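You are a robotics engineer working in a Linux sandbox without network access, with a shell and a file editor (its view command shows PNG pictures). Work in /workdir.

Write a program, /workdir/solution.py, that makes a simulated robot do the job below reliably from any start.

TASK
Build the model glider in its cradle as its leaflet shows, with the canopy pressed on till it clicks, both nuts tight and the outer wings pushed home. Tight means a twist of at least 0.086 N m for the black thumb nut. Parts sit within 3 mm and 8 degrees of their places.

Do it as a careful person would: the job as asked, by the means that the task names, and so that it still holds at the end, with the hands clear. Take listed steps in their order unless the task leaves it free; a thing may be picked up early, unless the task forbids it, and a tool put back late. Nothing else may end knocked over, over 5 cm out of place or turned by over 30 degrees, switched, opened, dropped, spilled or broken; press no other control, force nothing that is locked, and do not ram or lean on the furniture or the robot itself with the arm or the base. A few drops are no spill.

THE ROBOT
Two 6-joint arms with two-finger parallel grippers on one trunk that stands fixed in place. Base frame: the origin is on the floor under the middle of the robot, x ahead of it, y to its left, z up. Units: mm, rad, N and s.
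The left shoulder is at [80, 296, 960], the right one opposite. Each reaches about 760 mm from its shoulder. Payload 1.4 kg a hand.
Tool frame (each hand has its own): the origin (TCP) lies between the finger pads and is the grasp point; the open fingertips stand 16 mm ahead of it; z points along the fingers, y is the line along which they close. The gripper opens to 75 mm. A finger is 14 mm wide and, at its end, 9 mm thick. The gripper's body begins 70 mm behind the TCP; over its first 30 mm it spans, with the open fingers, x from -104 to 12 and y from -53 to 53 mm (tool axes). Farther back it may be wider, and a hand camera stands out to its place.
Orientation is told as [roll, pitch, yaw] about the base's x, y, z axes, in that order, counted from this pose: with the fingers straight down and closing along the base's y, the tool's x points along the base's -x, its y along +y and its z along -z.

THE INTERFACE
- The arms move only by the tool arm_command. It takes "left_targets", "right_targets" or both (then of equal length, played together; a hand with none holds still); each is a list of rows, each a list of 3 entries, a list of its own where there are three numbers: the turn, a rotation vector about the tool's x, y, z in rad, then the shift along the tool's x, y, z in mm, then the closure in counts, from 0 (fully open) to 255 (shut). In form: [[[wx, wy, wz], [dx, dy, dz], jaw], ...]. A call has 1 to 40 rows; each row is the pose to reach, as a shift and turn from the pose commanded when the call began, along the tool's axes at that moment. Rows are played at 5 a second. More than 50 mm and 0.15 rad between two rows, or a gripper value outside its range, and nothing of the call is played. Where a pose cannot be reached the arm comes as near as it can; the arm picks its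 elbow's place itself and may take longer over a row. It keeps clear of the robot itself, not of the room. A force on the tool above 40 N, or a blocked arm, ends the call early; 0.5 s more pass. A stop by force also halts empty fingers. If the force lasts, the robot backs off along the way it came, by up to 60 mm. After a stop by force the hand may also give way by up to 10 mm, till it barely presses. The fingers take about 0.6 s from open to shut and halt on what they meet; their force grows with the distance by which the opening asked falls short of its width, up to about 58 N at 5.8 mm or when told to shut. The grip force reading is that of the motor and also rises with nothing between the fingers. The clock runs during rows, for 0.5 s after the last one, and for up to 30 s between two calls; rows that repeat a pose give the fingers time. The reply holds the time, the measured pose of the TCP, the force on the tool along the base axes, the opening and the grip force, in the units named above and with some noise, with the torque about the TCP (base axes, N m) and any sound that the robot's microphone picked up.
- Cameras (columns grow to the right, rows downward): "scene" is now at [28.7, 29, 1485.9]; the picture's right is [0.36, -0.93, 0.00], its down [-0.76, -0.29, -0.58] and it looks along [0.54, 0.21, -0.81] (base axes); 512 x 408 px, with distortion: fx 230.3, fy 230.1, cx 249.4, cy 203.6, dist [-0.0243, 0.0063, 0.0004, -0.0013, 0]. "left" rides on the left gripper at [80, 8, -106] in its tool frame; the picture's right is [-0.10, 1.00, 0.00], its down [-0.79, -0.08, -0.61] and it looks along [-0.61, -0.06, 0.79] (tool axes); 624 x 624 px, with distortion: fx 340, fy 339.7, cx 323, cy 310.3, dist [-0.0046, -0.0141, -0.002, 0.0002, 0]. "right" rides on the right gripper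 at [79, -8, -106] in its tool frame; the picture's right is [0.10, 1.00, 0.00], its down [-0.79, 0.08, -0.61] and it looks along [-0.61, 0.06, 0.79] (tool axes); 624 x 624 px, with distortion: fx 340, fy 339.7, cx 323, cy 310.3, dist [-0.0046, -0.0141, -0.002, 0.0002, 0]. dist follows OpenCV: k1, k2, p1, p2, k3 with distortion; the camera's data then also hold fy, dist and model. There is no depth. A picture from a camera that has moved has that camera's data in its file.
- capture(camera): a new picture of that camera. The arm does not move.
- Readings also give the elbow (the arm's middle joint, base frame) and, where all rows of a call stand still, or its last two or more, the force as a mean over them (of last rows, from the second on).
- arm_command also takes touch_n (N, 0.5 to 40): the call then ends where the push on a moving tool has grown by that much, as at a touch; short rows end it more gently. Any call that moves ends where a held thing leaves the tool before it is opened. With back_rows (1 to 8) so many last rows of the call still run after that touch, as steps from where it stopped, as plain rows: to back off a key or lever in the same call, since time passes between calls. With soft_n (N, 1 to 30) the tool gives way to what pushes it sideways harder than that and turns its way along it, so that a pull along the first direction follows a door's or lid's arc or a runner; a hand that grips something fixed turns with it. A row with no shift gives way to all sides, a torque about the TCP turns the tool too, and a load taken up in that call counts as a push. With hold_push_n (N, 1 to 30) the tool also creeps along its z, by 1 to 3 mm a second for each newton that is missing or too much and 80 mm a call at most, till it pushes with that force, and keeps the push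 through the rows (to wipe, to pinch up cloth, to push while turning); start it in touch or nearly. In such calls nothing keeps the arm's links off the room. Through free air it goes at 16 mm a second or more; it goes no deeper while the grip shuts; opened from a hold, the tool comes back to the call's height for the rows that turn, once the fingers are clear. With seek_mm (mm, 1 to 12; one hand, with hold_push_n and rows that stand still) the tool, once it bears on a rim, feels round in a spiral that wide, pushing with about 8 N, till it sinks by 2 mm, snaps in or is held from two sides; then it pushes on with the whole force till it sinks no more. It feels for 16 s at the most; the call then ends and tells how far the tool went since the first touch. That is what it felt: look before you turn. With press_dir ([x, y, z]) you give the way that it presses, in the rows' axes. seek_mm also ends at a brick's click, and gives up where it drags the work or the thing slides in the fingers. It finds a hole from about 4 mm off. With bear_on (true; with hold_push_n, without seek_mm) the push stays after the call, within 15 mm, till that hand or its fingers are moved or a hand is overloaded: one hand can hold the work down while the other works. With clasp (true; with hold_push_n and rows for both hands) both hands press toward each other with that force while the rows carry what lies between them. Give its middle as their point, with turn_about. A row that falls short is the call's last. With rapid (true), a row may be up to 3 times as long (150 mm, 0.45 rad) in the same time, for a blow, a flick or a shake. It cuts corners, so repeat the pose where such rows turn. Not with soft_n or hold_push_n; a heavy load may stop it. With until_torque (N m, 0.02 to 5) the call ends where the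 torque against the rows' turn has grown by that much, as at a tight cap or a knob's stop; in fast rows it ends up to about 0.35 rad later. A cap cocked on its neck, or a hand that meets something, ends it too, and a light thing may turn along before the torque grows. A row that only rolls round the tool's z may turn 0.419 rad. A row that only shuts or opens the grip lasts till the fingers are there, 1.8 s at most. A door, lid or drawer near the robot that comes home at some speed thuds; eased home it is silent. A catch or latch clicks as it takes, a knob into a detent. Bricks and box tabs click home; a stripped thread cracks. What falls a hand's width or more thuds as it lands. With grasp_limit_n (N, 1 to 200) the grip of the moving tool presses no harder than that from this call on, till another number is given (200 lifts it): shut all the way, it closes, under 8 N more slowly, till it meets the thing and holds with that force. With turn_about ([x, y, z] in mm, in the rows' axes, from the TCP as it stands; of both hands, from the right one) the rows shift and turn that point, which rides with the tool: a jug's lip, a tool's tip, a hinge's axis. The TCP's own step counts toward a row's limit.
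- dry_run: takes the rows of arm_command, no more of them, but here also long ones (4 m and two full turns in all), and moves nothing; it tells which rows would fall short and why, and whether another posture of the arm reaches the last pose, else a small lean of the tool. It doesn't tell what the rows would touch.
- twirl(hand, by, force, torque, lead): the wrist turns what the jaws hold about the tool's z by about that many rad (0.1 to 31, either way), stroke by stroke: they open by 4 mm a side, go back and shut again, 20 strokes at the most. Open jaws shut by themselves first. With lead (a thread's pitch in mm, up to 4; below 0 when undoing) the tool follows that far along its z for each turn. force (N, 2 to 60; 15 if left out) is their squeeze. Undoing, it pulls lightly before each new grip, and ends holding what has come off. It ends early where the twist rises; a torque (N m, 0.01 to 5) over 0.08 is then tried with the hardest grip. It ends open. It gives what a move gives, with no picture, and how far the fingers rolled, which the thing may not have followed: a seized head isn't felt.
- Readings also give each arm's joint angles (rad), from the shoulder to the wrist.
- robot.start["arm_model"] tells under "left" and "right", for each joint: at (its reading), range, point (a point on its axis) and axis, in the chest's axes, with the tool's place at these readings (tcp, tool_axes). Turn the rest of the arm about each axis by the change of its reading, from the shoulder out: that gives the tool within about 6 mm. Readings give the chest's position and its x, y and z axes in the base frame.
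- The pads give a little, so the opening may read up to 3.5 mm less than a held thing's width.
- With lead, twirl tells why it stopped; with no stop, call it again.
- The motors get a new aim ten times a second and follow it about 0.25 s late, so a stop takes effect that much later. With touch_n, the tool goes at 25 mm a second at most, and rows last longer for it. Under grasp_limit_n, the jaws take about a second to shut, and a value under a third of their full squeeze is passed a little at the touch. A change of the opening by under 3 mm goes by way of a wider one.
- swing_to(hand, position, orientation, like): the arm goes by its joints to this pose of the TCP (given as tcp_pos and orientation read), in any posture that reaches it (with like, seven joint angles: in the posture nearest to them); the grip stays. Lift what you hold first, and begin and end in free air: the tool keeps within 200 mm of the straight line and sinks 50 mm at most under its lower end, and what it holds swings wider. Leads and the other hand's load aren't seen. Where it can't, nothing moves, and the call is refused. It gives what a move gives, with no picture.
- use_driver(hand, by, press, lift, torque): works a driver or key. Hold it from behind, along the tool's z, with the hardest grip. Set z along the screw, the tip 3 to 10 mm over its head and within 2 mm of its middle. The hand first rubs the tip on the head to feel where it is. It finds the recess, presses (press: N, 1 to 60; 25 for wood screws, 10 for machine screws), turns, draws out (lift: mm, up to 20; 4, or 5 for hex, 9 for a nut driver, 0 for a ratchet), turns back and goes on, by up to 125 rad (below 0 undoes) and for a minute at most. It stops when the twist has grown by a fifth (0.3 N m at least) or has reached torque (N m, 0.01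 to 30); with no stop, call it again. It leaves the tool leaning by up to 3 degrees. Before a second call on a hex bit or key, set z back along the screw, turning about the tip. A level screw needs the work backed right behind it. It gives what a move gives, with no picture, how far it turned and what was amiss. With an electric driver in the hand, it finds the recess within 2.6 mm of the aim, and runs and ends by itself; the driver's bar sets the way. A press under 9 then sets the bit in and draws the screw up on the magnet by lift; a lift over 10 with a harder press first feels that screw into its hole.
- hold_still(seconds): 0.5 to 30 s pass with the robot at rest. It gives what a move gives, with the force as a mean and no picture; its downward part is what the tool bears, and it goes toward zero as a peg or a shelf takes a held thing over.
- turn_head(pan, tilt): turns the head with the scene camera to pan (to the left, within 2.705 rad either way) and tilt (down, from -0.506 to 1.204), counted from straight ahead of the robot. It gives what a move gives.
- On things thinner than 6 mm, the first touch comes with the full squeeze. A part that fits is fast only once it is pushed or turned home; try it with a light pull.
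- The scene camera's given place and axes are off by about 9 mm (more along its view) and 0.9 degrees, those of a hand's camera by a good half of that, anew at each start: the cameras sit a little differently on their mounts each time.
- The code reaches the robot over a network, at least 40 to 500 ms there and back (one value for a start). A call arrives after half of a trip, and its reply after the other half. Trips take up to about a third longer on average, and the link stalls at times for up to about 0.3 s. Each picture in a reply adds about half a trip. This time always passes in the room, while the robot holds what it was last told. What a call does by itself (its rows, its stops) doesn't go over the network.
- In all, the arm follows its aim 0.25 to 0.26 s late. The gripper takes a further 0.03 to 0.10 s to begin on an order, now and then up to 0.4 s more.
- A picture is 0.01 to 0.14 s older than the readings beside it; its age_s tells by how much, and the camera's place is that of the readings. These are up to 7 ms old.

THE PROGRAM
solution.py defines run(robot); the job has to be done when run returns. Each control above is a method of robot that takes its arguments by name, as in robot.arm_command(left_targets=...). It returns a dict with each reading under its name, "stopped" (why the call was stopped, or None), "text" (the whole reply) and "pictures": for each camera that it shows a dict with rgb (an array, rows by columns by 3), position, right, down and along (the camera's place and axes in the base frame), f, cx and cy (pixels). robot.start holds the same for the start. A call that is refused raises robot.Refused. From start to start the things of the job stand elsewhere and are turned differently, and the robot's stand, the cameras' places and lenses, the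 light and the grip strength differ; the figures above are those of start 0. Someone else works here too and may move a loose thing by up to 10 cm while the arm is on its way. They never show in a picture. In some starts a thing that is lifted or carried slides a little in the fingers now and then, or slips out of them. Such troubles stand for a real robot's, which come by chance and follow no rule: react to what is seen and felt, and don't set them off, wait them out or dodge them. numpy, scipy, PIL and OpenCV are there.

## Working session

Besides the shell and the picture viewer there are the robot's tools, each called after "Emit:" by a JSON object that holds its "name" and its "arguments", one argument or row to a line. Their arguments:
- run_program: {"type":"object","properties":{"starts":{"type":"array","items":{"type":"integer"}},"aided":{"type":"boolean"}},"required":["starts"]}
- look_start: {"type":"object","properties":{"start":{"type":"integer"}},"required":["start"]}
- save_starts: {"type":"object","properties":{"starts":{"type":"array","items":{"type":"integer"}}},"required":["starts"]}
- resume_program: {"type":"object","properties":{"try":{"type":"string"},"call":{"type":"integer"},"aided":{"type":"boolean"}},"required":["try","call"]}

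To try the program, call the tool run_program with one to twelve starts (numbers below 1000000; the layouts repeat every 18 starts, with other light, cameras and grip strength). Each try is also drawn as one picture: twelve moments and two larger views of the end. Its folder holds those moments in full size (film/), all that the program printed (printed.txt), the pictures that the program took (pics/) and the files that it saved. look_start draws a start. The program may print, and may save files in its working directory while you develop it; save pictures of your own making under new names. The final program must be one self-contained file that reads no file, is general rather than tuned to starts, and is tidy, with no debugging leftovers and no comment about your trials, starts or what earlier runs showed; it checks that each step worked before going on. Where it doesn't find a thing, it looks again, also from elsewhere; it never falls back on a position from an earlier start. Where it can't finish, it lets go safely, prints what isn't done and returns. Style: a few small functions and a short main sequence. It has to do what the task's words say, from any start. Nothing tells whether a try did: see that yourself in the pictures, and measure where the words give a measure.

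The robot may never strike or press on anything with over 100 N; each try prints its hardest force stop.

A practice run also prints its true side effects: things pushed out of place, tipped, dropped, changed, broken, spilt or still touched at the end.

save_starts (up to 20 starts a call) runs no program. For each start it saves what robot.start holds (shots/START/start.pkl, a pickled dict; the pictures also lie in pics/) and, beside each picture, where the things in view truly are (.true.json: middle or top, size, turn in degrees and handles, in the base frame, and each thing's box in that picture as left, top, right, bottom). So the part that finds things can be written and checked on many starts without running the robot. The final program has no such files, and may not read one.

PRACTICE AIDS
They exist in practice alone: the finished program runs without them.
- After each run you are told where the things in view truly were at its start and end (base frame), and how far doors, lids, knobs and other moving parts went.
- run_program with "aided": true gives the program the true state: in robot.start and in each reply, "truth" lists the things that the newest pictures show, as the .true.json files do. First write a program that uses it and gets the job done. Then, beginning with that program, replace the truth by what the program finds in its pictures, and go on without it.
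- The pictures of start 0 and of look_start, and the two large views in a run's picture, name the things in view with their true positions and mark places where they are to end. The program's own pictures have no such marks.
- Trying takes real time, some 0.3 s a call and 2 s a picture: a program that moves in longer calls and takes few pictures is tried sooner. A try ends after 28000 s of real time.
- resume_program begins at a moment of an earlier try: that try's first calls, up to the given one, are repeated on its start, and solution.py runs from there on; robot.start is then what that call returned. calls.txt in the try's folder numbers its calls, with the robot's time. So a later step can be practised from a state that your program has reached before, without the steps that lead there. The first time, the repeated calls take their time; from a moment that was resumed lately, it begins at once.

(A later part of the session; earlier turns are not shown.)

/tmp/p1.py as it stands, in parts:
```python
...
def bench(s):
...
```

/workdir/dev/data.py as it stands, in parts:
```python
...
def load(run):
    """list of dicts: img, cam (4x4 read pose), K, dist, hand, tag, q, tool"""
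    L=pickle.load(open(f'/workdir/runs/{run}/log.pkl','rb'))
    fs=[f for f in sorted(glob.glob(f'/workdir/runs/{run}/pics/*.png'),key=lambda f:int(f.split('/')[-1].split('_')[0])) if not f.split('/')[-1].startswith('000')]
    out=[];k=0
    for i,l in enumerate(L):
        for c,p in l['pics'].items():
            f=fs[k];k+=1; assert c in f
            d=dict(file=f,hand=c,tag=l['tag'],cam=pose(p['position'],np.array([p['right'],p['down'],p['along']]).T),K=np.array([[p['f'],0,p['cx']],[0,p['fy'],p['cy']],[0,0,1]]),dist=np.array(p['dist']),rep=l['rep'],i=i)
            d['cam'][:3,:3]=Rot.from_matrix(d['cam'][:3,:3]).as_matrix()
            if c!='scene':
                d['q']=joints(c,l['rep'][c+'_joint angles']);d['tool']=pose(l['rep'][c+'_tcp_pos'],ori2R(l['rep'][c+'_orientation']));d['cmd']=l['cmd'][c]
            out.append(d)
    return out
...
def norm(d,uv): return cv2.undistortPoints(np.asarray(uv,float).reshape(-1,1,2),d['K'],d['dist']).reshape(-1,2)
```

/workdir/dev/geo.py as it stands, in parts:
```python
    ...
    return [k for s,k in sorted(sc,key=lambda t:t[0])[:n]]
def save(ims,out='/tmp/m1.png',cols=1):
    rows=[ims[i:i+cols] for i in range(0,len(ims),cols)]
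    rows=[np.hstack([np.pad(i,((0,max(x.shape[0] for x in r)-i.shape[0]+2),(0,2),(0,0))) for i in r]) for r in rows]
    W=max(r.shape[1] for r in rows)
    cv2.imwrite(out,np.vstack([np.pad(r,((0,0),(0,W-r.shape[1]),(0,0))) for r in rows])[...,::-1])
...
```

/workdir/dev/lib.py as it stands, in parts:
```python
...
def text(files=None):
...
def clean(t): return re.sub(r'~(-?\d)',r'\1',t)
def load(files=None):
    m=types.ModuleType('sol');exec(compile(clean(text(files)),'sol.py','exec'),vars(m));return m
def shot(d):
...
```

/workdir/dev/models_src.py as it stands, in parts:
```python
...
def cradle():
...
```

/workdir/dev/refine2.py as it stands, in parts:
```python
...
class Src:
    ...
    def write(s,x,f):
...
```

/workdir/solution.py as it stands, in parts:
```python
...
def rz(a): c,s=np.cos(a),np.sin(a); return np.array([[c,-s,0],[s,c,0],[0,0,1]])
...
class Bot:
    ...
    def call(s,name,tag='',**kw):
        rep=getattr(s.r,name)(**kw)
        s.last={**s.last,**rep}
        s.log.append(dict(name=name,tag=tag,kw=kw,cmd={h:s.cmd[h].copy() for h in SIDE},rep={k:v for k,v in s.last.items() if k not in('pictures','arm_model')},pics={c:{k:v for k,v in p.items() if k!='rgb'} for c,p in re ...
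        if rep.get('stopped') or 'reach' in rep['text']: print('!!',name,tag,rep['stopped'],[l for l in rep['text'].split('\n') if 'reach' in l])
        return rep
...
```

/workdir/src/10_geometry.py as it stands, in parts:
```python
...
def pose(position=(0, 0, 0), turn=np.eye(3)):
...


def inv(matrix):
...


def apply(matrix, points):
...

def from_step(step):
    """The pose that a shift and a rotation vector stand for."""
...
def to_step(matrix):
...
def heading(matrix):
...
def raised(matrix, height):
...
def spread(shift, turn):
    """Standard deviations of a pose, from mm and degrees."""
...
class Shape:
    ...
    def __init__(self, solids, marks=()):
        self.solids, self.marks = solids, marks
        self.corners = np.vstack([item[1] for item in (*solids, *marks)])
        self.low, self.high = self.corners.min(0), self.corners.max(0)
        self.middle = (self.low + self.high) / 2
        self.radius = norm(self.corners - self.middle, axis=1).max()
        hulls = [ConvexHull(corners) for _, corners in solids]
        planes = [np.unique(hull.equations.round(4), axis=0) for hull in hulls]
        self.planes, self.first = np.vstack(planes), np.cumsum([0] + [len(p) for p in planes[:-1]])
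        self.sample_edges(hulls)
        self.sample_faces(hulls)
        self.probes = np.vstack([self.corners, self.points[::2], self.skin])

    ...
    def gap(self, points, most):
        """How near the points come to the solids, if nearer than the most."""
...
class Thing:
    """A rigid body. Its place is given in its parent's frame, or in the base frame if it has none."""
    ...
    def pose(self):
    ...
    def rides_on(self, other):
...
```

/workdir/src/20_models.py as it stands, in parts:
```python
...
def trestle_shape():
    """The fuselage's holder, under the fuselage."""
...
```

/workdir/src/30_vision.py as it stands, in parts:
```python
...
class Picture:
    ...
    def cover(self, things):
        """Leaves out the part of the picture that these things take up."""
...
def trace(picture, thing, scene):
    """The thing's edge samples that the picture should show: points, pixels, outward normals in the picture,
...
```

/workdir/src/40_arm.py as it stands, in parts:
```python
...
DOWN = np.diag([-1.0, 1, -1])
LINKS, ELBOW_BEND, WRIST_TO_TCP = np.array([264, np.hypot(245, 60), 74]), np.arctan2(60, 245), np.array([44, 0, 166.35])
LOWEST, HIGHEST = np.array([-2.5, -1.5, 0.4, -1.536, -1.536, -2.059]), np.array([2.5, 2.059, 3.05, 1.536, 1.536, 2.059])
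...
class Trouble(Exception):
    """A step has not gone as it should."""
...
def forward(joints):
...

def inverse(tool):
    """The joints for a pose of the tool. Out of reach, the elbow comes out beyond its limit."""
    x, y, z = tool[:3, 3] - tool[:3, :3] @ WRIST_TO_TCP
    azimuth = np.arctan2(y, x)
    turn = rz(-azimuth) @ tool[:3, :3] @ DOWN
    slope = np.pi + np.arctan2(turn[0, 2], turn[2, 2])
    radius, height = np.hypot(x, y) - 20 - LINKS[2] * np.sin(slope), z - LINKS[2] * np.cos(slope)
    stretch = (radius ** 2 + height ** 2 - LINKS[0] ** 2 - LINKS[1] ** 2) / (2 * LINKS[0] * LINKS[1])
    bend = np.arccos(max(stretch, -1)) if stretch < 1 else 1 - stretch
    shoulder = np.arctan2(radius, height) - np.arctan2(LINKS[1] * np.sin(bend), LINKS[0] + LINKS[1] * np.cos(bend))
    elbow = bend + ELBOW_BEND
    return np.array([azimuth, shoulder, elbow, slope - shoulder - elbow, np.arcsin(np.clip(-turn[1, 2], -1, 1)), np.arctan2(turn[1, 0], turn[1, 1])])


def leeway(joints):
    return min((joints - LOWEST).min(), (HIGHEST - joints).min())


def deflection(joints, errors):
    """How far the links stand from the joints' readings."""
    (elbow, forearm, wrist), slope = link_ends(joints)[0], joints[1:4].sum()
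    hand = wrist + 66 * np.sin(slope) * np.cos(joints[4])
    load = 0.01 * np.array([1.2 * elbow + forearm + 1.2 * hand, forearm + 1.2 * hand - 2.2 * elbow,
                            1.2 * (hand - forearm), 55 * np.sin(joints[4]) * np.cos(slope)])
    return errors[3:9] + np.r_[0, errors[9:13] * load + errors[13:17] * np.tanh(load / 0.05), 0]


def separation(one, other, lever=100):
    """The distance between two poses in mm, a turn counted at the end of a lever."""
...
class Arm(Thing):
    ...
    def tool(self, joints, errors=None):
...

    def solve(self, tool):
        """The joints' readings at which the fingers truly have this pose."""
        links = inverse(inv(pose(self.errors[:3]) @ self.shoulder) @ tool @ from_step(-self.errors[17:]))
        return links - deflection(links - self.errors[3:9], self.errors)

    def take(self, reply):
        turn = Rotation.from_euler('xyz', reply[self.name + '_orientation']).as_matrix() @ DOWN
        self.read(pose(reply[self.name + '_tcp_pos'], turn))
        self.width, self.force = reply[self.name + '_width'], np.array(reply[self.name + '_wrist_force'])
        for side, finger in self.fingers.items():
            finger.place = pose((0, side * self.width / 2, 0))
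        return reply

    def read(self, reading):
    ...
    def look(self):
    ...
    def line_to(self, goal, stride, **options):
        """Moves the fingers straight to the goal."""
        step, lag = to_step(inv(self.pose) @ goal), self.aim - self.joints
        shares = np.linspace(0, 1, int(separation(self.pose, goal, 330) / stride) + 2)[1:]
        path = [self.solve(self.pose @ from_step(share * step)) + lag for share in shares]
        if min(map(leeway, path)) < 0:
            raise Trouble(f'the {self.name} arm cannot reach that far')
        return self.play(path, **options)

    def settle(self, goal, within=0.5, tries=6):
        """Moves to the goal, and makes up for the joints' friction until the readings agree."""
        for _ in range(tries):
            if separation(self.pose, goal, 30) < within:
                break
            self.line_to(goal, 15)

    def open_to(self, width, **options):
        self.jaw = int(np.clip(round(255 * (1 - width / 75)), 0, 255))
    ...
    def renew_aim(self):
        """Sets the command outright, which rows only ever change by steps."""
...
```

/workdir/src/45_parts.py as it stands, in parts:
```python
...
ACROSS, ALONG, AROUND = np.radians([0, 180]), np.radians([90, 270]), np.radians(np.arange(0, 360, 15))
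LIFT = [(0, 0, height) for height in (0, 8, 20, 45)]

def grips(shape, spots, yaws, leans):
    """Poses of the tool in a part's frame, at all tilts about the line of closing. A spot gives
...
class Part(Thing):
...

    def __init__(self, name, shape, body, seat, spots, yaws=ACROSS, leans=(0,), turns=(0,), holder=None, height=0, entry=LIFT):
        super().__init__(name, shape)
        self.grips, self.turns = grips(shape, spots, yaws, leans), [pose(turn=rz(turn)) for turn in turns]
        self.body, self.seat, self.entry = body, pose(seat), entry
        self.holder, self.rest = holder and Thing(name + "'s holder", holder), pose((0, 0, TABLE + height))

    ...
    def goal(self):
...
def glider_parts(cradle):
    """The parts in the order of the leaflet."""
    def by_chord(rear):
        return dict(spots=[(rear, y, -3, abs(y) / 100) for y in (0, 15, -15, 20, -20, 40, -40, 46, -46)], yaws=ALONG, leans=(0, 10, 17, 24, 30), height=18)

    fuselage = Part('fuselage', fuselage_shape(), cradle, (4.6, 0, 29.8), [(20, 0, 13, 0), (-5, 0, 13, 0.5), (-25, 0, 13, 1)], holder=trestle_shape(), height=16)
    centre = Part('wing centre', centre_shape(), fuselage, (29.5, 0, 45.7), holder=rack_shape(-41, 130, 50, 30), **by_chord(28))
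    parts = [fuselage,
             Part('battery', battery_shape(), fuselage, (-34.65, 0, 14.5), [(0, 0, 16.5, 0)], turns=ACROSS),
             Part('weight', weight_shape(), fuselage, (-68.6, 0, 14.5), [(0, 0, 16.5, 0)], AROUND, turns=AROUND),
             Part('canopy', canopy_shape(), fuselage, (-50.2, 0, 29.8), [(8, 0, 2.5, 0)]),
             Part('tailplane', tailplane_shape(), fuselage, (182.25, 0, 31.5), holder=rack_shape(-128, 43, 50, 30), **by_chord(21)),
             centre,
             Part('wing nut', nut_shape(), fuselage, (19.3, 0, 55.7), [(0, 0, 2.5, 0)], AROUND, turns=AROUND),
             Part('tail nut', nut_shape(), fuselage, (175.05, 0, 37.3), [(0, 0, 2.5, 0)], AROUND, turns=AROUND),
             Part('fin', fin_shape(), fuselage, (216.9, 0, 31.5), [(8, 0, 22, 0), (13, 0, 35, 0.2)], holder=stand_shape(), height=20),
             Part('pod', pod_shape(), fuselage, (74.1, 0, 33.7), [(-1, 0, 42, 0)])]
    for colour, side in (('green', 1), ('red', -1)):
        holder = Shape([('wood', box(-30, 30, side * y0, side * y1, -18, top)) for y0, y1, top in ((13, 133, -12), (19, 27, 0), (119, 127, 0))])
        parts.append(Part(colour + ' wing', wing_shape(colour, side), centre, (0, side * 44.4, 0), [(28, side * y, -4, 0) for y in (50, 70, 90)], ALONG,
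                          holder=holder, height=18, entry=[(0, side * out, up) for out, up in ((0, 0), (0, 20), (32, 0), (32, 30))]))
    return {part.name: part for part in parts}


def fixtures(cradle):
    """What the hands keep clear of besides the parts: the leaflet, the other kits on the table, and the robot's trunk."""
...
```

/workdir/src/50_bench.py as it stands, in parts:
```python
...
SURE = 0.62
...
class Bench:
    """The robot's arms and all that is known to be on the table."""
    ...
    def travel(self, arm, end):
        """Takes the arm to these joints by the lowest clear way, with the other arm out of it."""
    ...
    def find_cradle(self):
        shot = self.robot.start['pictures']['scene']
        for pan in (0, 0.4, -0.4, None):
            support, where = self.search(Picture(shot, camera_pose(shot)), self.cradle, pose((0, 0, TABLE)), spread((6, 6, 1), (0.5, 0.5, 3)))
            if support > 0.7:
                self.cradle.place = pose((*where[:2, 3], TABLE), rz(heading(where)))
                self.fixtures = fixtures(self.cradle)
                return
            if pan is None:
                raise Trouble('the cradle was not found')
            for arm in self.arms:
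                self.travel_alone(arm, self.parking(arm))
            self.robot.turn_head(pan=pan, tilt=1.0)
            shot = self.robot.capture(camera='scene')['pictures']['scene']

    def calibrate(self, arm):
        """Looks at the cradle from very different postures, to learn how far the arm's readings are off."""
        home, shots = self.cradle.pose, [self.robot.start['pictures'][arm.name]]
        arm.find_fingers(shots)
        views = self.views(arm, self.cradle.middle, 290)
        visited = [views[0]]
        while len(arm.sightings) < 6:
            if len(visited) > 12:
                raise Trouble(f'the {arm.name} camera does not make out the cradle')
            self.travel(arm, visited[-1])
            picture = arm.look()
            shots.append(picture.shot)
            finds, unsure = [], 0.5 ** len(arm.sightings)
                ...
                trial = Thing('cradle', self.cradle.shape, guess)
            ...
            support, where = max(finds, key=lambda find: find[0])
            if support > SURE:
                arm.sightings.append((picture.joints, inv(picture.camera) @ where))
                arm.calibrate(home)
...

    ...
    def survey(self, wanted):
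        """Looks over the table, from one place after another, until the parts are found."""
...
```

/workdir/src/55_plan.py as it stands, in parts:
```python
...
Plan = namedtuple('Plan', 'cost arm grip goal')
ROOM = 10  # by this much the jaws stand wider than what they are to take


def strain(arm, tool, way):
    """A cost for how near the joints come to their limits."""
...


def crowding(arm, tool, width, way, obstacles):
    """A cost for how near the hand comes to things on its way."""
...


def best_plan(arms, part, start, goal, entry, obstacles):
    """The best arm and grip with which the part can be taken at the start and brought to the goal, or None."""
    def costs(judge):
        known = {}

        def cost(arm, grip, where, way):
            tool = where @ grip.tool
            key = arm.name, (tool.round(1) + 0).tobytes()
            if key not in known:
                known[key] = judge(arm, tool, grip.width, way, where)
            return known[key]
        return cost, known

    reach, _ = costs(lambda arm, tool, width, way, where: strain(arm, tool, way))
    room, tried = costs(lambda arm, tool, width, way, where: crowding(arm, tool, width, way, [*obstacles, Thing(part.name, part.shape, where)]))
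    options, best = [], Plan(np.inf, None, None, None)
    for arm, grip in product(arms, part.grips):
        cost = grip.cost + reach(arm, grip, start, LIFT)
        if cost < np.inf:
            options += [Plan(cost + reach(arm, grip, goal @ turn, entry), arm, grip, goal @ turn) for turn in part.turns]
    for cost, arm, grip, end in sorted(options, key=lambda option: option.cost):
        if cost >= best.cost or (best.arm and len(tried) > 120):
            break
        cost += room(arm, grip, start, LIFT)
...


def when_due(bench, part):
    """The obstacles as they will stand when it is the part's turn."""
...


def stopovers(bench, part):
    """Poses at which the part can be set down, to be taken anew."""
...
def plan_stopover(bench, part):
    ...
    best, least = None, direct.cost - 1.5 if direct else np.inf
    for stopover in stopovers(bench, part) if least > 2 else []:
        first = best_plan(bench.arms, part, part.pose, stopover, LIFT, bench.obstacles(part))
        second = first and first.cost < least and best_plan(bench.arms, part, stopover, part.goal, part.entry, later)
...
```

```bash
cd /workdir; python3 - <<'E'
t=open('src/40_arm.py').read()
a=t.index("def inverse(tool):");b=t.index("def deflection(")
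t=t[:a]+'''def inverse(tool):
    """The joints for a pose of the tool, or for an array of poses. Out of reach, the elbow comes out beyond its limit."""
    turn = tool[..., :3, :3] @ DOWN
    x, y, z = np.moveaxis(tool[..., :3, 3] - tool[..., :3, :3] @ WRIST_TO_TCP, -1, 0)
    azimuth = np.arctan2(y, x)
    cos, sin = np.cos(azimuth)[..., None], np.sin(azimuth)[..., None]
    outward, sideways = cos * turn[..., 0, :] + sin * turn[..., 1, :], cos * turn[..., 1, :] - sin * turn[..., 0, :]
    slope = np.pi + np.arctan2(outward[..., 2], turn[..., 2, 2])
    radius, height = np.hypot(x, y) - 20 - LINKS[2] * np.sin(slope), z - LINKS[2] * np.cos(slope)
    stretch = (radius ** 2 + height ** 2 - LINKS[0] ** 2 - LINKS[1] ** 2) / (2 * LINKS[0] * LINKS[1])
    bend = np.arccos(stretch.clip(-1, 1))
    shoulder = np.arctan2(radius, height) - np.arctan2(LINKS[1] * np.sin(bend), LINKS[0] + LINKS[1] * np.cos(bend))
    elbow, lean, roll = bend + ELBOW_BEND, -np.arcsin(sideways[..., 2].clip(-1, 1)), np.arctan2(sideways[..., 0], sideways[..., 1])
    return np.stack([azimuth, shoulder, elbow, slope - shoulder - elbow, lean, roll], -1)


def leeway(joints):
    return np.minimum(joints - LOWEST, HIGHEST - joints).min(-1)


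'''+t[b:]
t=t.replace('''    def solve(self, tool):
        """The joints' readings at which the fingers truly have this pose."""
        links = inverse(inv(pose(self.errors[:3]) @ self.shoulder) @ tool @ from_step(-self.errors[17:]))
        return links - deflection(links - self.errors[3:9], self.errors)
''','''    def solve_roughly(self, tools):
        return inverse(inv(pose(self.errors[:3]) @ self.shoulder) @ tools @ from_step(-self.errors[17:])) - self.errors[3:9]

    def solve(self, tool):
        """The joints' readings at which the fingers truly have this pose."""
        rough = self.solve_roughly(tool)
        return rough + self.errors[3:9] - deflection(rough, self.errors)
''')
t=t.replace("if min(map(leeway, path)) < 0:","if leeway(np.array(path)).min() < 0:")
open('src/40_arm.py','w').write(t)

t=open('src/55_plan.py').read()
a=t.index("def strain(");b=t.index("def crowding(")
t=t[:a]+'''def strain(arm, tools, way):
    """For poses of the tool, a cost for how near the joints come to their limits."""
    least = np.min([leeway(arm.solve_roughly(pose(shift) @ tools)) for shift in way], axis=0)
    return np.where(least > 0.04, 0.1 / np.maximum(least, 0.04), np.inf)


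'''+t[b:]
a=t.index("def best_plan(");b=t.index("def when_due(")
t=t[:a]+'''def best_plan(arms, part, start, goal, entry, obstacles):
    """The best arm and grip with which the part can be taken at the start and brought to the goal, or None."""
    def room(arm, grip, where, way):
        key = (where @ grip.tool).round(1).__add__(0).tobytes()
        if key not in known:
            near = [thing for thing in obstacles if thing.shape.gap(apply(inv(thing.pose), (where @ grip.tool)[None, :3, 3]), 220) < 220]
            known[key] = crowding(arm, where @ grip.tool, grip.width, way, [Thing(part.name, part.shape, where), *near])
        return known[key]

    tools, ends = np.array([grip.tool for grip in part.grips]), goal @ np.array(part.turns)
    costs = np.array([strain(arm, start @ tools, LIFT) + strain(arm, ends[:, None] @ tools, entry) for arm in arms]) + [grip.cost for grip in part.grips]
    known, best = {}, Plan(np.inf, None, None, None)
    for a, e, g in zip(*np.unravel_index(np.argsort(costs, axis=None), costs.shape)):
        arm, grip, cost = arms[a], part.grips[g], costs[a, e, g]
        if cost >= best.cost or (best.arm and len(known) > 100):
            break
        cost += room(arm, grip, start, LIFT)
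        if cost < best.cost and cost + room(arm, grip, ends[e], entry) < best.cost:
            best = Plan(cost + room(arm, grip, ends[e], entry), arm, grip, ends[e])
    return best if best.arm else None


'''+t[b:]
t=t.replace("key = (where @ grip.tool).round(1).__add__(0).tobytes()","key = tuple((where @ grip.tool).round(1).flat)")
t=t.replace("""    for stopover in stopovers(bench, part) if least > 2 else []:
""","""    for stopover in stopovers(bench, part):
        if least < 2.3:
            break
""").replace("ROOM = 10 ","ROOM = 8 ")
open('src/55_plan.py','w').write(t)

t=open('src/45_parts.py').read()
t=t.replace("LIFT = [(0, 0, height) for height in (0, 8, 20, 45)]","LIFT = [(0, 0, height) for height in (0, 15, 45)]")
t=t.replace("""    def by_chord(rear):
        return dict(spots=[(rear, y, -3, abs(y) / 100) for y in (0, 15, -15, 20, -20, 40, -40, 46, -46)], yaws=ALONG, leans=(0, 10, 17, 24, 30), height=18)
""","""    def by_chord(rear, spans, floors, leans):
        spots = [(rear, side * y, floor, y / 100 + (floor + 3) / 8) for y, side, floor in product(spans, (1, -1), floors)]
        return dict(spots=spots, yaws=ALONG, leans=leans, height=18)
""").replace("by_chord(28)","by_chord(28, (20, 40), (-3,), (0, 6, 12))").replace("by_chord(21)","by_chord(21, (15, 42, 56), (-3, 0.5), (0, 7, 13, 19, 24))")
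open('src/45_parts.py','w').write(t)
t=open('src/10_geometry.py').read()
t=t.replace("self.probes = np.vstack([self.corners, self.points[::2], self.skin])","self.probes = np.vstack([self.corners, self.points[::2], self.skin[:300]])")
open('src/10_geometry.py','w').write(t)
E
export OMP_NUM_THREADS=1 OPENBLAS_NUM_THREADS=1; (timeout 500 python3 /tmp/p1.py "range(0,18,2)" > /tmp/o1 2>&1 &  timeout 500 python3 /tmp/p1.py "range(1,18,2)" > /tmp/o2 2>&1; wait); sort -n /tmp/o1 /tmp/o2
```

```text
0 23+14s *fin>(610,270,14) l1.4 t35 | *pod>(474,355,90) l1.1 t5 | tailpl:l5.9 t30 @56 l19 | wing c:r3.0 t40 @-40 l0
1 27+11s *canopy>(394,345,90) l2.2 t-0 | *fin>(613,230,8) l1.4 t35 | *pod>(474,245,90) l1.0 t10 | tailpl:l8.3 t30 @56 l19 | wing c:r2.9 t40 @-40 l0
2 23+13s *fin>(594,73,3) l1.6 t45 | tailpl:r6.0 t-20 @-56 l19 | wing c:r3.1 t35 @-40 l0 | tail n:l3.3 t50
3 14+12s *fin>(530,176,29) l1.3 t30 | tailpl:NONE | wing c:r2.8 t40 @-40 l0
4 73+13s *fin>(557,170,8) l1.2 t30 | *pod>(444,195,45) l1.7 t-10 | canopy:l3.2 t-10 | tailpl:r3.5 t50 @-56 l7 | wing c:r2.8 t35 @-40 l0 | tail n:r3.9 t40
5 22+15s *canopy>(504,445,-90) l2.2 t20 | *fin>(564,236,-2) l1.1 t25 | tailpl:l3.4 t50 @-56 l7 | wing c:l3.1 t25 @40 l0
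6 25+15s *canopy>(544,475,-90) l2.4 t30 | *pod>(404,255,90) l0.9 t5 | tailpl:l6.5 t35 @-15 l13 | wing c:r3.0 t35 @-40 l0
7 29+15s *fin>(526,191,26) l1.2 t25 | *pod>(394,415,-45) l1.4 t-5 | tailpl:NONE | wing c:r2.9 t40 @-40 l0
8 26+18s tailpl:NONE | wing c:r3.0 t40 @-40 l0 | tail n:l3.6 t45
9 18+15s *fin>(570,133,-6) l1.2 t30 | tailpl:r3.1 t40 @-56 l7 | wing c:r2.9 t35 @-40 l0
10 33+25s *canopy>(484,515,-90) l2.3 t30 | *pod>(384,495,-45) l1.1 t-0 | tailpl:l3.1 t20 @56 l7 | wing c:r3.0 t35 @-40 l0
11 24+15s *fin>(561,135,10) l1.3 t35 | *pod>(424,365,0) l1.0 t20 | tailpl:r3.1 t40 @-56 l7 | wing c:r2.9 t35 @-40 l0
12 33+14s *canopy>(434,315,90) l2.1 t-0 | *pod>(434,195,90) l1.1 t20 | tailpl:r6.0 t35 @-56 l19 | wing c:r2.9 t35 @-40 l0 | tail n:l3.3 t50 | fin:NONE
13 24+16s *fin>(586,131,4) l1.4 t35 | *pod>(404,325,0) l1.1 t20 | tailpl:r5.2 t-10 @-42 l13 | wing c:r3.3 t15 @40 l0
14 21+10s tailpl:r2.1 t-15 @-56 l0 | wing c:r2.9 t20 @40 l0
15 34+23s *canopy>(394,365,90) l2.2 t-0 | tailpl:r2.2 t-15 @-56 l0 | wing c:r2.9 t35 @-40 l0 | tail n:l3.4 t45
16 19+13s *fin>(504,118,2) l1.3 t25 | tailpl:r2.2 t40 @-56 l0 | wing c:r2.9 t35 @-40 l0 | tail n:NONE
17 29+11s tailpl:r6.1 t-20 @-56 l19 | wing c:r3.1 t20 @40 l0 | tail n:r2.8 t40
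```

```bash
cd /workdir; cat > src/60_skills.py <<'E'
# ---------------------------------------------------------------- taking and placing

def refit(bench, thing, pictures, sigma, pivot=None):
    """Fits the thing to the pictures, if they bear it out."""
    before = thing.pose
    support = fit(pictures, thing, sigma, bench.things, pivot)
    show(bench, thing, pictures, before, support)  #dev
    if support < 0.45:
        thing.put(before, thing.parent)
    return support >= 0.45


def check_loose(bench, part, pictures, shift, turn):
    """Notes just where a loose part lies, as this arm sees it."""
    part.place = pose((*part.pose[:2, 3], 0), rz(heading(part.pose))) @ part.rest
    if not refit(bench, part, pictures, spread((shift, shift, 1.5), (0.3, 0.3, turn))):
        raise Trouble(f'the {part.name} is not where it was')
    if part.holder and separation(part.holder.pose, part.pose) < 30:
        part.holder.place = part.pose


def check_body(bench, body, pictures, near):
    """Notes just where the cradle or the glider stands, as this arm sees it around a point."""
    if not refit(bench, body, pictures, spread(2, (0.4, 0.3, 0.4)), pose(near, body.pose[:3, :3])):
        raise Trouble(f'the {body.name} is not where it was')


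def check_held(bench, arm, picture):
    """Notes just how the part sits in the fingers."""
    pivot = arm.pose @ pose((0, 0, 10))
    if not refit(bench, arm.load, [picture], spread((1.5, 0.5, 1.0), (0.7, 2, 0.7)), pivot):
        raise Trouble(f'the {arm.load.name} is not in the fingers')
    picture.cover([arm.load])


def glide(arm, goal, stride=8, within=0.5):
    """Goes straight to the goal in short moves, each of which makes up for the last."""
    start = arm.pose
    step = to_step(inv(start) @ goal)
    for share in np.linspace(0, 1, int(norm(step[:3]) / stride) + 2)[1:]:
        arm.line_to(start @ from_step(share * step), 15)
        note('glide', arm, start @ from_step(share * step))  #dev
    arm.settle(goal, within)
    note('settled', arm, goal)  #dev


def take(bench, part, arm, grip):
    """Takes the part from where it lies, and lifts it."""
    if not arm.load:
        arm.open_to(75)
    bench.travel(arm, arm.solve(raised(part.pose @ grip.tool, 50)))
    pictures = [arm.look()]
    check_loose(bench, part, pictures, 4, 4)
    arm.open_to(grip.width + ROOM + 4)
    glide(arm, raised(part.pose @ grip.tool, 18), 15, 1.0)
    pictures.append(arm.look())
    check_loose(bench, part, pictures, 1.5, 1.5)
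    arm.open_to(grip.width + ROOM)
    glide(arm, part.pose @ grip.tool, 6)
    arm.open_to(0, grasp_limit_n=part.squeeze)
    note('shut', arm, part.pose @ grip.tool)  #dev
    if not -4.5 < arm.width - grip.width < 2:
        raise Trouble(f'the fingers missed the {part.name}')
    off_centre = apply(inv(arm.pose), (part.pose @ grip.tool)[:3, 3])[1]
    part.put(pose(-off_centre * arm.pose[:3, 1]) @ part.pose, arm)
    arm.load = part
    glide(arm, raised(arm.pose, 14), 5, 2)
    arm.line_to(raised(arm.pose, 30), 10)
    check_held(bench, arm, arm.look())


def bring(bench, arm, body, seat):
    """Brings the held part to just before its seat on the body."""
    part, pictures = arm.load, []
    root = bench.parts['fuselage'] if body.name == 'wing centre' else body
    mouth = np.array(part.mouth)
    bench.travel(arm, arm.solve(pose(mouth + (0, 0, 35)) @ body.pose @ seat @ inv(part.place)))
    for height in (12, 0):
        pictures.append(arm.look())
        check_held(bench, arm, pictures[-1])
        check_body(bench, root, pictures, (body.pose @ seat)[:3, 3])
        glide(arm, pose(mouth + (0, 0, height)) @ body.pose @ seat @ inv(part.place), 12, 0.4 if height == 0 else 1)


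def let_go(bench, arm, body):
    part = arm.load
    part.put(part.pose, body)
    arm.load = None
    arm.open_to(arm.width + 3 + ROOM, grasp_limit_n=200)
    note('open', arm)  #dev
    glide(arm, raised(arm.pose, 16), 8, 2)
    arm.line_to(raised(arm.pose, 25), 12)
    arm.open_to(75)
E
python3 - <<'E'
t=open('/workdir/src/45_parts.py').read()
t=t.replace("holder=None, height=0, entry=LIFT):","holder=None, height=0, entry=LIFT, mouth=(0, 0, 18), squeeze=30):")
t=t.replace("self.body, self.seat, self.entry = body, pose(seat), entry","self.body, self.seat, self.entry, self.mouth, self.squeeze = body, pose(seat), entry, mouth, squeeze")
t=t.replace("holder=trestle_shape(), height=16)","holder=trestle_shape(), height=16, mouth=(0, 0, 13), squeeze=200)")
open('/workdir/src/45_parts.py','w').write(t)
t=open('/workdir/src/40_arm.py').read()
t=t.replace("            self.line_to(goal, 15)\n","            self.line_to(goal, 15)\n            note(' s', self, goal)  #dev\n")
open('/workdir/src/40_arm.py','w').write(t)
t=open('/workdir/src/50_bench.py').read()
t=t.replace("            if support > SURE:\n                arm.sightings","            show(self, Thing('cradle', self.cradle.shape, where), [picture], home, support)  #dev\n            if support > SURE:\n                arm.sightings")
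t=t.replace("        if support > SURE:\n            part.put(where, None)","        if support > 0.45: show(self, Thing(part.name, part.shape, where), [picture], where, support)  #dev\n        if support > SURE:\n            part.put(where, None)")
open('/workdir/src/50_bench.py','w').write(t)
E
cat > dev/harness.py <<'E'
# ---- development harness (appended by dev/build.py)
import pickle, traceback, time, base64
LOG, TEXT, PICS, CALLS = [], [], [], [0]
def fmt(v, n=1): return '[' + ' '.join('%.*f' % (n, x) for x in v) + ']'
def say(*a, loud=False):
    s = '%d ' % CALLS[0] + ' '.join(map(str, a)); TEXT.append(s)
    if loud: print(s)
def note(tag, arm, goal=None):
    s = ''
    if goal is not None:
        s = 'err %s rot %s' % (fmt(arm.pose[:3, 3] - goal[:3, 3]), fmt(np.degrees(Rotation.from_matrix(arm.pose[:3, :3] @ goal[:3, :3].T).as_rotvec())))
    say(tag, arm.name[0], 'z%.1f' % arm.pose[2, 3], s, 'lag', fmt((forward(arm.aim) - forward(arm.joints))[:3, 3]), 'F', fmt(arm.force, 0), 'w%.1f' % arm.width)
def show(bench, thing, pictures, before, support):
    p = pictures[-1]; now = thing.pose; c = thing.shape.middle
    say('FIT', thing.name, 'q%.2f' % support, 'at', fmt(now[:3, 3]), fmt(np.degrees(Rotation.from_matrix(now[:3, :3]).as_rotvec())), 'moved', fmt(apply(now, c) - apply(before, c)), fmt(np.degrees(Rotation.from_matrix(now[:3, :3] @ before[:3, :3].T).as_rotvec())))
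    scene = [t for t in bench.things if t.name != thing.name] + [thing]
    uv = [trace(p, t, scene)[1] for t in scene if t.rides_on(thing)]
    PICS.append(dict(call=p.shot['call'], at=CALLS[0], name=thing.name, uv=np.vstack(uv).astype('f4'), q=support, camera=p.camera, pose=now, before=before, joints=getattr(p, 'joints', None), free=np.packbits(p.free), scene={t.name: t.pose for t in scene}))
class Recorder:
    def __init__(s, robot): s.r, s.start, s.Refused = robot, robot.start, robot.Refused
    def __getattr__(s, name):
        def call(**kw):
            rep = getattr(s.r, name)(**kw); CALLS[0] += 1
            for p in rep.get('pictures', {}).values(): p['call'] = CALLS[0]
            LOG.append(dict(n=CALLS[0], name=name, kw=kw, rep={k: v for k, v in rep.items() if k not in ('pictures', 'arm_model')}, pics={c: {k: v for k, v in p.items() if k != 'rgb'} for c, p in rep.get('pictures', {}).items()}))
            odd = [l for l in rep['text'].split('\n') if not re.match(r'time|left_|right_|chest|head pan|taken|(left|right) joints allow|truth', l)]
            if odd or rep.get('stopped'): say('  >>', name, rep.get('stopped'), '|', ' '.join(odd)[:400])
            return rep
        return call
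def snapshot(bench, tag):
    things = {t.name: (t.place, t.parent.name if t.parent else None) for t in bench.things}
    arms = {a.name: {k: v for k, v in vars(a).items() if isinstance(v, (np.ndarray, int, float)) or k == 'sightings'} for a in bench.arms}
    pickle.dump(dict(things=things, arms=arms, call=CALLS[0]), open('state_%s.pkl' % tag.replace(' ', '_'), 'wb')); say('STATE', tag, 't=%.0f cpu=%.0f' % (time.time() - T0, time.process_time()), loud=True)
def restore(robot, state):
    start = robot.start
    robot.start = dict(BLANK); bench = Bench(robot); robot.start = start
    every = {t.name: t for t in [bench.cradle, *bench.arms, *bench.parts.values(), *[p.holder for p in bench.parts.values() if p.holder]]}
    for a in bench.arms:
        vars(a).update(state['arms'][a.name])
        for side, finger in a.fingers.items(): finger.place = pose((0, side * a.width / 2, 0))
    for n, (place, parent) in state['things'].items():
        every[n].place, every[n].parent = place, every.get(parent)
        if parent in ('left', 'right'): every[parent].load = every[n]
    bench.fixtures = fixtures(bench.cradle); CALLS[0] = state['call']
    return bench
BLANK = {h + k: v for h in ('left', 'right') for k, v in (('_orientation', [0, 0, 0]), ('_tcp_pos', [350, 0, 980]), ('_width', 75), ('_wrist_force', [0, 0, 0]))}
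BLANK['pictures'] = {h: dict(position=[0, 0, 0], right=[1, 0, 0], down=[0, 1, 0], along=[0, 0, 1]) for h in ('left', 'right')}
def run(robot):
    global T0
    T0 = time.time(); robot = Recorder(robot)
    for p in robot.start.get('pictures', {}).values(): p['call'] = 0
    try:
        experiment(restore(robot, pickle.loads(base64.b64decode(STATE))) if STATE else Bench(robot))
    except Exception:
        say(traceback.format_exc()[-900:], loud=True)
    finally:
        open('notes.txt', 'w').write('\n'.join(TEXT) + '\n'); pickle.dump(dict(log=LOG, fits=PICS), open('log.pkl', 'wb'))
E
cat > dev/build.py <<'E'
"""build.py final | build.py EXPERIMENT.py [state.pkl]"""
import sys,re,base64,pickle; sys.path.insert(0,'/workdir/dev')
import lib
t=lib.clean(lib.text())
if sys.argv[1]=='final':
    t=''.join(l for l in t.splitlines(True) if not l.rstrip().endswith('#dev'))
else:
    st=open(sys.argv[2],'rb').read() if len(sys.argv)>2 else None
    t+='\n\n'+open('/workdir/dev/harness.py').read()+'\nSTATE=%r\n'%(st and base64.b64encode(st))+open(sys.argv[1]).read()
    if st: print('resume at call',pickle.loads(st)['call'])
compile(t,'s','exec');open('/workdir/solution.py','w').write(t)
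E
python3 - <<'E'
t=open('/workdir/dev/lib.py').read()
t=t.replace("m=types.ModuleType('sol');","m=types.ModuleType('sol');m.note=m.show=m.say=m.snapshot=lambda *a,**k:None;")
open('/workdir/dev/lib.py','w').write(t)
E
cat > dev/x_survey.py <<'E'
def experiment(bench):
    bench.find_cradle()
    for arm in bench.arms: arm.renew_aim()
    for arm in bench.arms:
        bench.calibrate(arm); say(arm.name, 'mount', fmt(to_step(inv(arm.rated_mount) @ arm.mount) * [1,1,1,57,57,57]), 'errors', fmt(arm.errors[:3]), fmt(arm.errors[3:17] * 1000), fmt(arm.errors[17:] * [1,1,1,57,57,57]))
        for j, s in arm.sightings: say('  res', fmt(to_step(inv(bench.cradle.pose) @ arm.tool(j) @ arm.mount @ s) * [1,1,1,57,57,57], 2))
    snapshot(bench, 'calibrated')
    bench.survey(list(bench.parts.values()))
    snapshot(bench, 'surveyed')
E
python3 dev/build.py dev/x_survey.py
```

```text
(no output)
```

Emit:
{"name": "run_program", "arguments": {
  "starts": [14,3]
}}

```text
start 14: the program ran to its end; ended at 216 s after 52 calls; force stops 0; side effects: none; picture: runs/010_start14/film.png
truly, at the start (base frame, mm): white fuselage middle [434.0, -367.0, 783.0], turned -85.0 degrees; brass nose weight middle [412.0, -18.0, 752.0], turned 35.0 degrees; yellow flight battery middle [278.0, 230.0, 752.0], turned 5.0 degrees; white wing centre middle [380.0, -193.0, 763.0], turned -105.0 degrees; orange tailplane middle [464.0, -216.0, 761.0], turned -105.0 degrees; grey motor pod middle [410.0, 271.0, 769.0], turned 176.0 degrees; blue fin middle [496.0, 38.0, 782.0], turned -84.0 degrees; red outer wing middle [257.0, -231.0, 763.0], turned -86.0 degrees; green outer wing middle [263.0, 89.0, 763.0], turned -81.0 degrees; blue canopy middle [359.0, 57.0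, 751.0], turned -16.0 degrees; black thumb nut middle [357.0, 161.0, 745.0], turned -165.0 degrees; black thumb nut middle [546.0, 84.0, 745.0], turned 158.0 degrees; red wing's holder middle [257.0, -219.0, 749.0], turned -86.0 degrees; tailplane holder middle [423.0, -205.0, 749.0], turned -105.0 degrees; wing jig middle [339.0, 530.0, 763.0], turned -90.0 degrees; fuselage holder middle [440.0, -367.0, 756.0], turned -85.0 degrees
truly, at the end (base frame, mm): white fuselage middle [434.0, -367.0, 783.0], turned -85.0 degrees; brass nose weight middle [412.0, -18.0, 752.0], turned 35.0 degrees; yellow flight battery middle [278.0, 230.0, 752.0], turned 5.0 degrees; white wing centre middle [380.0, -193.0, 763.0], turned -105.0 degrees; orange tailplane middle [464.0, -216.0, 761.0], turned -105.0 degrees; grey motor pod middle [410.0, 271.0, 769.0], turned 176.0 degrees; blue fin middle [496.0, 38.0, 782.0], turned -84.0 degrees; red outer wing middle [257.0, -231.0, 763.0], turned -86.0 degrees; green outer wing middle [263.0, 89.0, 763.0], turned -81.0 degrees; blue canopy middle [359.0, 57.0, 751.0], turned -16.0 degrees; black thumb nut middle [357.0, 161.0, 745.0], turned -165.0 degrees; black thumb nut middle [546.0, 84.0, 745.0], turned 158.0 degrees; red wing's holder middle [257.0, -219.0, 749.0], turned -86.0 degrees; tailplane holder middle [423.0, -205.0, 749.0], turned -105.0 degrees; fuselage holder middle [440.0, -367.0, 756.0], turned -85.0 degrees; wing jig middle [339.0, 530.0, 763.0], turned -90.0 degrees
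28 STATE calibrated t=102 cpu=21
52 STATE surveyed t=248 cpu=87

start 3: the program ran to its end; ended at 181 s after 51 calls; force stops 0; side effects: none; picture: runs/010_start3/film.png
truly, at the start (base frame, mm): white fuselage middle [564.0, -285.0, 783.0], turned -85.0 degrees; brass nose weight middle [570.0, 287.0, 752.0], turned -75.0 degrees; yellow flight battery middle [556.0, 383.0, 752.0], turned 107.0 degrees; white wing centre middle [519.0, -110.0, 763.0], turned -117.0 degrees; orange tailplane middle [597.0, -149.0, 761.0], turned -117.0 degrees; grey motor pod middle [463.0, 328.0, 769.0], turned -110.0 degrees; blue fin middle [578.0, 112.0, 782.0], turned -60.0 degrees; red outer wing middle [396.0, -117.0, 763.0], turned -105.0 degrees; green outer wing middle [385.0, 185.0, 763.0], turned -113.0 degrees; blue canopy middle [384.0, 375.0, 751.0], turned 171.0 degrees; black thumb nut middle [670.0, 345.0, 745.0], turned -67.0 degrees; black thumb nut middle [618.0, 270.0, 745.0], turned -47.0 degrees; red wing's holder middle [399.0, -105.0, 749.0], turned -105.0 degrees; wing jig middle [439.0, 630.0, 763.0], turned -90.0 degrees; tailplane holder middle [559.0, -130.0, 749.0], turned -117.0 degrees; green wing's holder middle [380.0, 174.0, 749.0], turned -113.0 degrees
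truly, at the end (base frame, mm): white fuselage middle [564.0, -285.0, 783.0], turned -85.0 degrees; brass nose weight middle [570.0, 287.0, 752.0], turned -75.0 degrees; yellow flight battery middle [556.0, 383.0, 752.0], turned 107.0 degrees; white wing centre middle [519.0, -110.0, 763.0], turned -117.0 degrees; orange tailplane middle [597.0, -149.0, 761.0], turned -117.0 degrees; grey motor pod middle [463.0, 328.0, 769.0], turned -110.0 degrees; blue fin middle [578.0, 112.0, 782.0], turned -60.0 degrees; red outer wing middle [396.0, -117.0, 763.0], turned -105.0 degrees; green outer wing middle [385.0, 185.0, 763.0], turned -113.0 degrees; blue canopy middle [384.0, 375.0, 751.0], turned 171.0 degrees; black thumb nut middle [618.0, 270.0, 745.0], turned -47.0 degrees; green wing's holder middle [380.0, 174.0, 749.0], turned -113.0 degrees; fin holder middle [551.0, 142.0, 750.0], turned -60.0 degrees; red wing's holder middle [399.0, -105.0, 749.0], turned -105.0 degrees; wing jig middle [439.0, 630.0, 763.0], turned -90.0 degrees
30 STATE calibrated t=99 cpu=22
51 STATE surveyed t=195 cpu=63
```

```bash
cd /workdir; cut -c1-170 runs/010_start14/notes.txt; echo; cut -c1-130 runs/010_start3/notes.txt | grep -v "FIT cradle\|res"; ls runs/010_start14/pics | head -5
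```

```text
5 FIT cradle q0.80 at [352.6 -69.4 734.6] [0.2 0.4 -1.7] moved [-13.3 -11.2 -6.0] [0.2 0.4 -2.1]
7 FIT cradle q0.79 at [364.0 -62.0 740.8] [0.2 -0.4 1.1] moved [-2.4 -0.1 1.4] [0.2 -0.4 0.7]
9 FIT cradle q0.84 at [367.1 -61.3 736.8] [-0.1 -0.3 0.6] moved [0.8 0.1 -2.8] [-0.1 -0.3 0.1]
11 FIT cradle q0.89 at [366.0 -61.9 741.5] [0.4 0.5 0.5] moved [0.1 -1.0 0.8] [0.4 0.5 0.1]
13 FIT cradle q0.81 at [366.6 -60.2 739.7] [-0.4 -0.1 0.4] moved [0.4 1.2 -0.1] [-0.4 -0.1 0.0]
15 FIT cradle q0.85 at [365.9 -61.9 742.8] [0.0 0.5 0.3] moved [0.0 -1.0 2.2] [0.0 0.5 -0.1]
15 left mount [-2.5 -2.0 4.0 0.4 -0.1 0.3] errors [9.3 6.9 0.8] [13.1 -0.8 -5.1 6.2 1.4 19.2 0.6 0.6 8.2 -2.8 2.0 1.9 2.0 1.2] [1.0 -0.2 0.0 -0.1 -0.1 -0.0]
15   res [0.26 0.51 -0.56 -0.09 0.20 -0.10]
15   res [-0.55 -0.13 0.07 -0.27 0.15 0.12]
15   res [-0.39 -0.26 -1.43 -0.26 0.06 -0.00]
15   res [0.46 -0.19 0.77 0.17 0.19 0.11]
15   res [0.32 0.61 -0.36 -0.44 0.04 -0.00]
15   res [-0.11 -0.53 1.50 0.02 0.37 -0.11]
18 FIT cradle q0.78 at [356.2 -63.2 735.5] [-0.1 -1.2 -1.4] moved [-10.6 -4.5 -2.9] [-0.1 -1.2 -1.9]
20 FIT cradle q0.78 at [364.9 -63.4 745.7] [0.8 0.6 0.2] moved [-1.0 -2.9 4.9] [0.8 0.6 -0.2]
22 FIT cradle q0.71 at [367.5 -61.7 737.7] [-0.4 -0.7 -0.1] moved [1.0 -1.1 -1.3] [-0.4 -0.7 -0.5]
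24 FIT cradle q0.79 at [365.3 -62.4 737.7] [-0.1 0.1 0.4] moved [-0.8 -1.3 -2.4] [-0.1 0.1 -0.0]
26 FIT cradle q0.75 at [366.3 -61.0 742.8] [0.0 0.0 0.4] moved [0.2 0.1 2.7] [0.0 0.0 0.0]
28 FIT cradle q0.84 at [365.7 -60.2 742.6] [0.2 0.5 0.5] moved [-0.2 0.9 2.0] [0.2 0.5 0.1]
28 right mount [-1.6 6.0 -8.1 0.3 0.3 -0.0] errors [21.0 7.7 -2.0] [-7.4 -8.6 1.8 31.7 24.9 29.8 0.8 0.2 5.4 -4.3 1.8 2.1 2.1 1.3] [1.1 0.5 0.2 0.0 -0.1 -0.2]
28   res [-0.17 0.22 -1.04 0.20 0.14 0.20]
28   res [0.33 -0.27 0.35 -0.00 0.25 -0.29]
28   res [-0.10 -0.02 -1.07 0.31 -0.10 0.01]
28   res [-0.04 -0.14 -0.76 0.18 0.08 -0.03]
28   res [0.07 -0.34 1.24 0.12 0.07 0.04]
28   res [-0.10 0.55 1.29 0.09 0.32 0.06]
28 STATE calibrated t=102 cpu=21
30 FIT weight q0.84 at [418.3 -11.0 739.9] [0.0 -0.0 36.8] moved [0.0 0.0 0.0] [0.0 0.0 0.0]
30 FIT tailplane q0.86 at [472.7 -207.1 757.2] [-0.0 0.0 -14.6] moved [0.0 0.0 0.0] [0.0 0.0 0.0]
30 FIT wing centre q0.86 at [388.7 -184.8 756.2] [-0.2 0.0 -14.6] moved [0.0 0.0 0.0] [0.0 0.0 0.0]
33 FIT canopy q0.87 at [367.9 66.0 739.2] [0.1 -0.1 73.9] moved [0.0 0.0 0.0] [0.0 0.0 0.0]
33 FIT wing nut q0.56 at [530.7 -457.4 739.8] [-0.0 -0.0 -150.8] moved [0.0 0.0 0.0] [0.0 0.0 0.0]
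33 FIT tail nut q0.56 at [530.7 -457.4 739.8] [-0.0 -0.0 -150.8] moved [0.0 0.0 0.0] [0.0 0.0 0.0]
35 FIT wing nut q0.88 at [364.2 173.0 739.8] [0.0 0.1 -112.6] moved [0.0 0.0 0.0] [0.0 0.0 0.0]
35 FIT tail nut q0.94 at [551.3 97.7 739.8] [-0.0 0.0 -150.6] moved [0.0 0.0 0.0] [0.0 0.0 0.0]
35 FIT pod q0.73 at [416.9 286.1 739.5] [0.1 -0.1 -93.5] moved [0.0 0.0 0.0] [0.0 0.0 0.0]
38 FIT fuselage q0.56 at [401.9 -362.0 755.5] [0.0 -0.2 5.3] moved [0.0 0.0 0.0] [0.0 0.0 0.0]
40 FIT battery q0.82 at [283.5 240.6 740.2] [0.0 0.0 -84.0] moved [0.0 0.0 0.0] [0.0 0.0 0.0]
40 FIT green wing q0.93 at [284.3 13.7 758.8] [0.3 0.0 9.8] moved [0.0 0.0 0.0] [0.0 0.0 0.0]
43 FIT fin q0.80 at [493.8 51.8 759.1] [-0.1 -0.0 5.2] moved [0.0 0.0 0.0] [0.0 0.0 0.0]
49 FIT red wing q0.91 at [260.1 -137.7 758.3] [-0.1 0.1 3.9] moved [0.0 0.0 0.0] [0.0 0.0 0.0]
52 FIT fuselage q0.85 at [388.0 -361.4 754.1] [0.4 0.0 5.5] moved [0.0 0.0 0.0] [0.0 0.0 0.0]
52 STATE surveyed t=248 cpu=87

17 left mount [2.1 -2.9 5.0 0.3 -0.0 0.1] errors [-8.9 1.2 -1.5] [21.5 -10.3 5.2 -9.6 -24.8 -13.8 0.5 -0.6 3.9 1.2 1.7 2.1 2.0 0.4
30 right mount [-1.9 2.2 -5.6 0.0 0.3 0.2] errors [-10.4 0.3 -0.8] [17.2 -19.1 1.1 -42.3 -22.9 26.4 1.0 -0.2 5.4 -0.0 1.5 2.0 1.8 
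30 STATE calibrated t=99 cpu=22
32 FIT fuselage q0.82 at [505.9 -285.3 755.6] [0.3 0.1 5.0] moved [0.0 0.0 0.0] [0.0 0.0 0.0]
32 FIT weight q0.85 at [562.6 289.4 740.0] [-0.0 -0.0 -30.5] moved [0.0 0.0 0.0] [0.0 0.0 0.0]
32 FIT tailplane q0.92 at [594.6 -144.9 757.5] [-0.1 -0.0 -26.3] moved [0.0 0.0 0.0] [0.0 0.0 0.0]
32 FIT wing centre q0.84 at [517.0 -106.2 756.9] [-0.2 0.0 -26.4] moved [0.0 0.0 0.0] [0.0 0.0 0.0]
32 FIT wing nut q0.95 at [611.2 272.3 740.1] [-0.0 0.0 163.6] moved [0.0 0.0 0.0] [0.0 0.0 0.0]
32 FIT tail nut q0.91 at [661.4 347.4 739.5] [-0.0 -0.0 -28.7] moved [0.0 0.0 0.0] [0.0 0.0 0.0]
32 FIT fin q0.58 at [574.1 122.8 759.8] [0.0 0.0 31.2] moved [0.0 0.0 0.0] [0.0 0.0 0.0]
35 FIT battery q0.75 at [546.9 387.9 740.0] [-0.0 0.1 -162.6] moved [0.0 0.0 0.0] [0.0 0.0 0.0]
35 FIT fin q0.74 at [563.6 114.8 759.3] [0.1 -0.0 29.9] moved [0.0 0.0 0.0] [0.0 0.0 0.0]
37 FIT pod q0.67 at [450.1 336.8 739.2] [-0.0 0.1 -18.6] moved [0.0 0.0 0.0] [0.0 0.0 0.0]
43 FIT red wing q0.90 at [413.7 -31.5 757.7] [-0.5 0.4 -14.5] moved [0.0 0.0 0.0] [0.0 0.0 0.0]
51 FIT canopy q0.88 at [374.8 379.4 739.3] [-0.1 -0.1 -98.7] moved [0.0 0.0 0.0] [0.0 0.0 0.0]
51 FIT green wing q0.86 at [345.0 110.6 756.6] [0.1 0.4 -22.3] moved [0.0 0.0 0.0] [0.0 0.0 0.0]
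51 STATE surveyed t=195 cpu=63
000_left.json
000_left.png
000_right.json
000_right.png
000_scene.json
```

```bash
cd /workdir; cat > /tmp/c1.py <<'E'
import sys,glob; sys.path.insert(0,'/workdir/dev')
import lib,pickle,numpy as np
from scipy.optimize import least_squares
np.set_printoptions(precision=2,suppress=True,linewidth=170)
L=lib.load(40);A=[]
for f in glob.glob(sys.argv[1]):
    S=pickle.load(open(f,'rb'))
    for n,a in S['arms'].items(): A.append((S['things']['cradle'][0],a))
def res(x):
    out=[];g=x[:20]
    for i,(C,a) in enumerate(A):
        s=x[20+23*i:43+23*i];e=L.USUAL_ERRORS+s*L.ERROR_SPREAD;e[17:]+=g[:6]*[1,1,1,.01,.01,.01];e[9:17]+=g[6:14]*1e-3
        for j,sg in a['sightings']:
            T=L.pose(e[:3])@a['shoulder']@L.forward(j+L.deflection(j,e))@L.from_step(e[17:])@a['mount']@L.pose(sg[:3,3]*g[14]*1e-3)@L.from_step(np.r_[0,0,0,g[15:18]*1e-3])@sg
            out.append(L.to_step(L.inv(C)@T)/L.spread(.5,.15))
    return np.r_[np.ravel(out),x[20:],g*.05],np.array(out)
r=least_squares(lambda x:res(x)[0],np.zeros(20+23*len(A)),max_nfev=6)
print(r.x[:6],r.x[6:14],r.x[14:18]);print(res(r.x)[1].std(0)*[.5,.5,.5,.15,.15,.15]);print(r.x[20:].reshape(-1,23).std(0))
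E
python3 /tmp/c1.py "runs/010*/state_calibrated.pkl"
cat > dev/fits.py <<'E'
"""fits.py RUN FROM TO [name] [size]: overlays of the fits made in a run"""
import sys,pickle,glob,cv2,numpy as np
sys.path.insert(0,'/workdir/dev')
from geo import save
run=glob.glob('/workdir/runs/'+sys.argv[1]+'*')[0];F=pickle.load(open(run+'/log.pkl','rb'))['fits'];a,b=int(sys.argv[2]),int(sys.argv[3])
name=sys.argv[4] if len(sys.argv)>4 else '';size=int(sys.argv[5]) if len(sys.argv)>5 else 400;ims=[]
P={int(f.split('/')[-1].split('_')[0]):f for f in glob.glob(run+'/pics/*.png')}
LOG=pickle.load(open(run+'/log.pkl','rb'))['log'];order=[l['n'] for l in LOG if l['pics']];files=[P[k] for k in sorted(P) if k>0][-len(order):];FILE=dict(zip(order,files))
for f in F:
    if a<=f['at']<=b and name in f['name']:
        im=cv2.imread(FILE[f['call']])[...,::-1];uv=f['uv'] if len(f['uv']) else np.array([[0,0],[623,623.]])
        c=(uv.min(0)+uv.max(0))/2;s=size/(np.ptp(uv,axis=0).max()+40);M=np.array([[-s,0,size/2+s*c[0]],[0,-s,size/2+s*c[1]]])
        im=cv2.warpAffine(im,M,(size,size),flags=cv2.INTER_CUBIC)
        for u in np.rint(uv@M[:,:2].T+M[:,2]).astype(int): im[u[1],u[0]]=(255,0,255);im[u[1]-1,u[0]]=(255,255,255)
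        cv2.putText(im,'%d %s %.2f'%(f['at'],f['name'],f['q']),(3,14),0,.5,(255,255,0));ims.append(im)
save(ims[:16],'/tmp/m1.png',min(len(ims),1600//size))
E
python3 dev/fits.py 010_start14 0 28 cradle 400
```

```text
[-0.57 -0.85  5.89  0.09 -0.03 -1.61] [-0.05 -1.67  1.07 -5.93 -9.69  3.27 -0.9  -0.95] [-20.75  -2.03   1.01   1.35]
[0.39 0.39 0.79 0.21 0.11 0.13]
[0.64 0.16 0.23 0.22 0.6  0.35 0.9  0.67 0.58 0.11 0.28 0.28 0.43 0.1  0.06 0.06 0.38 0.87 0.65 0.35 0.21 0.18 0.42]
```

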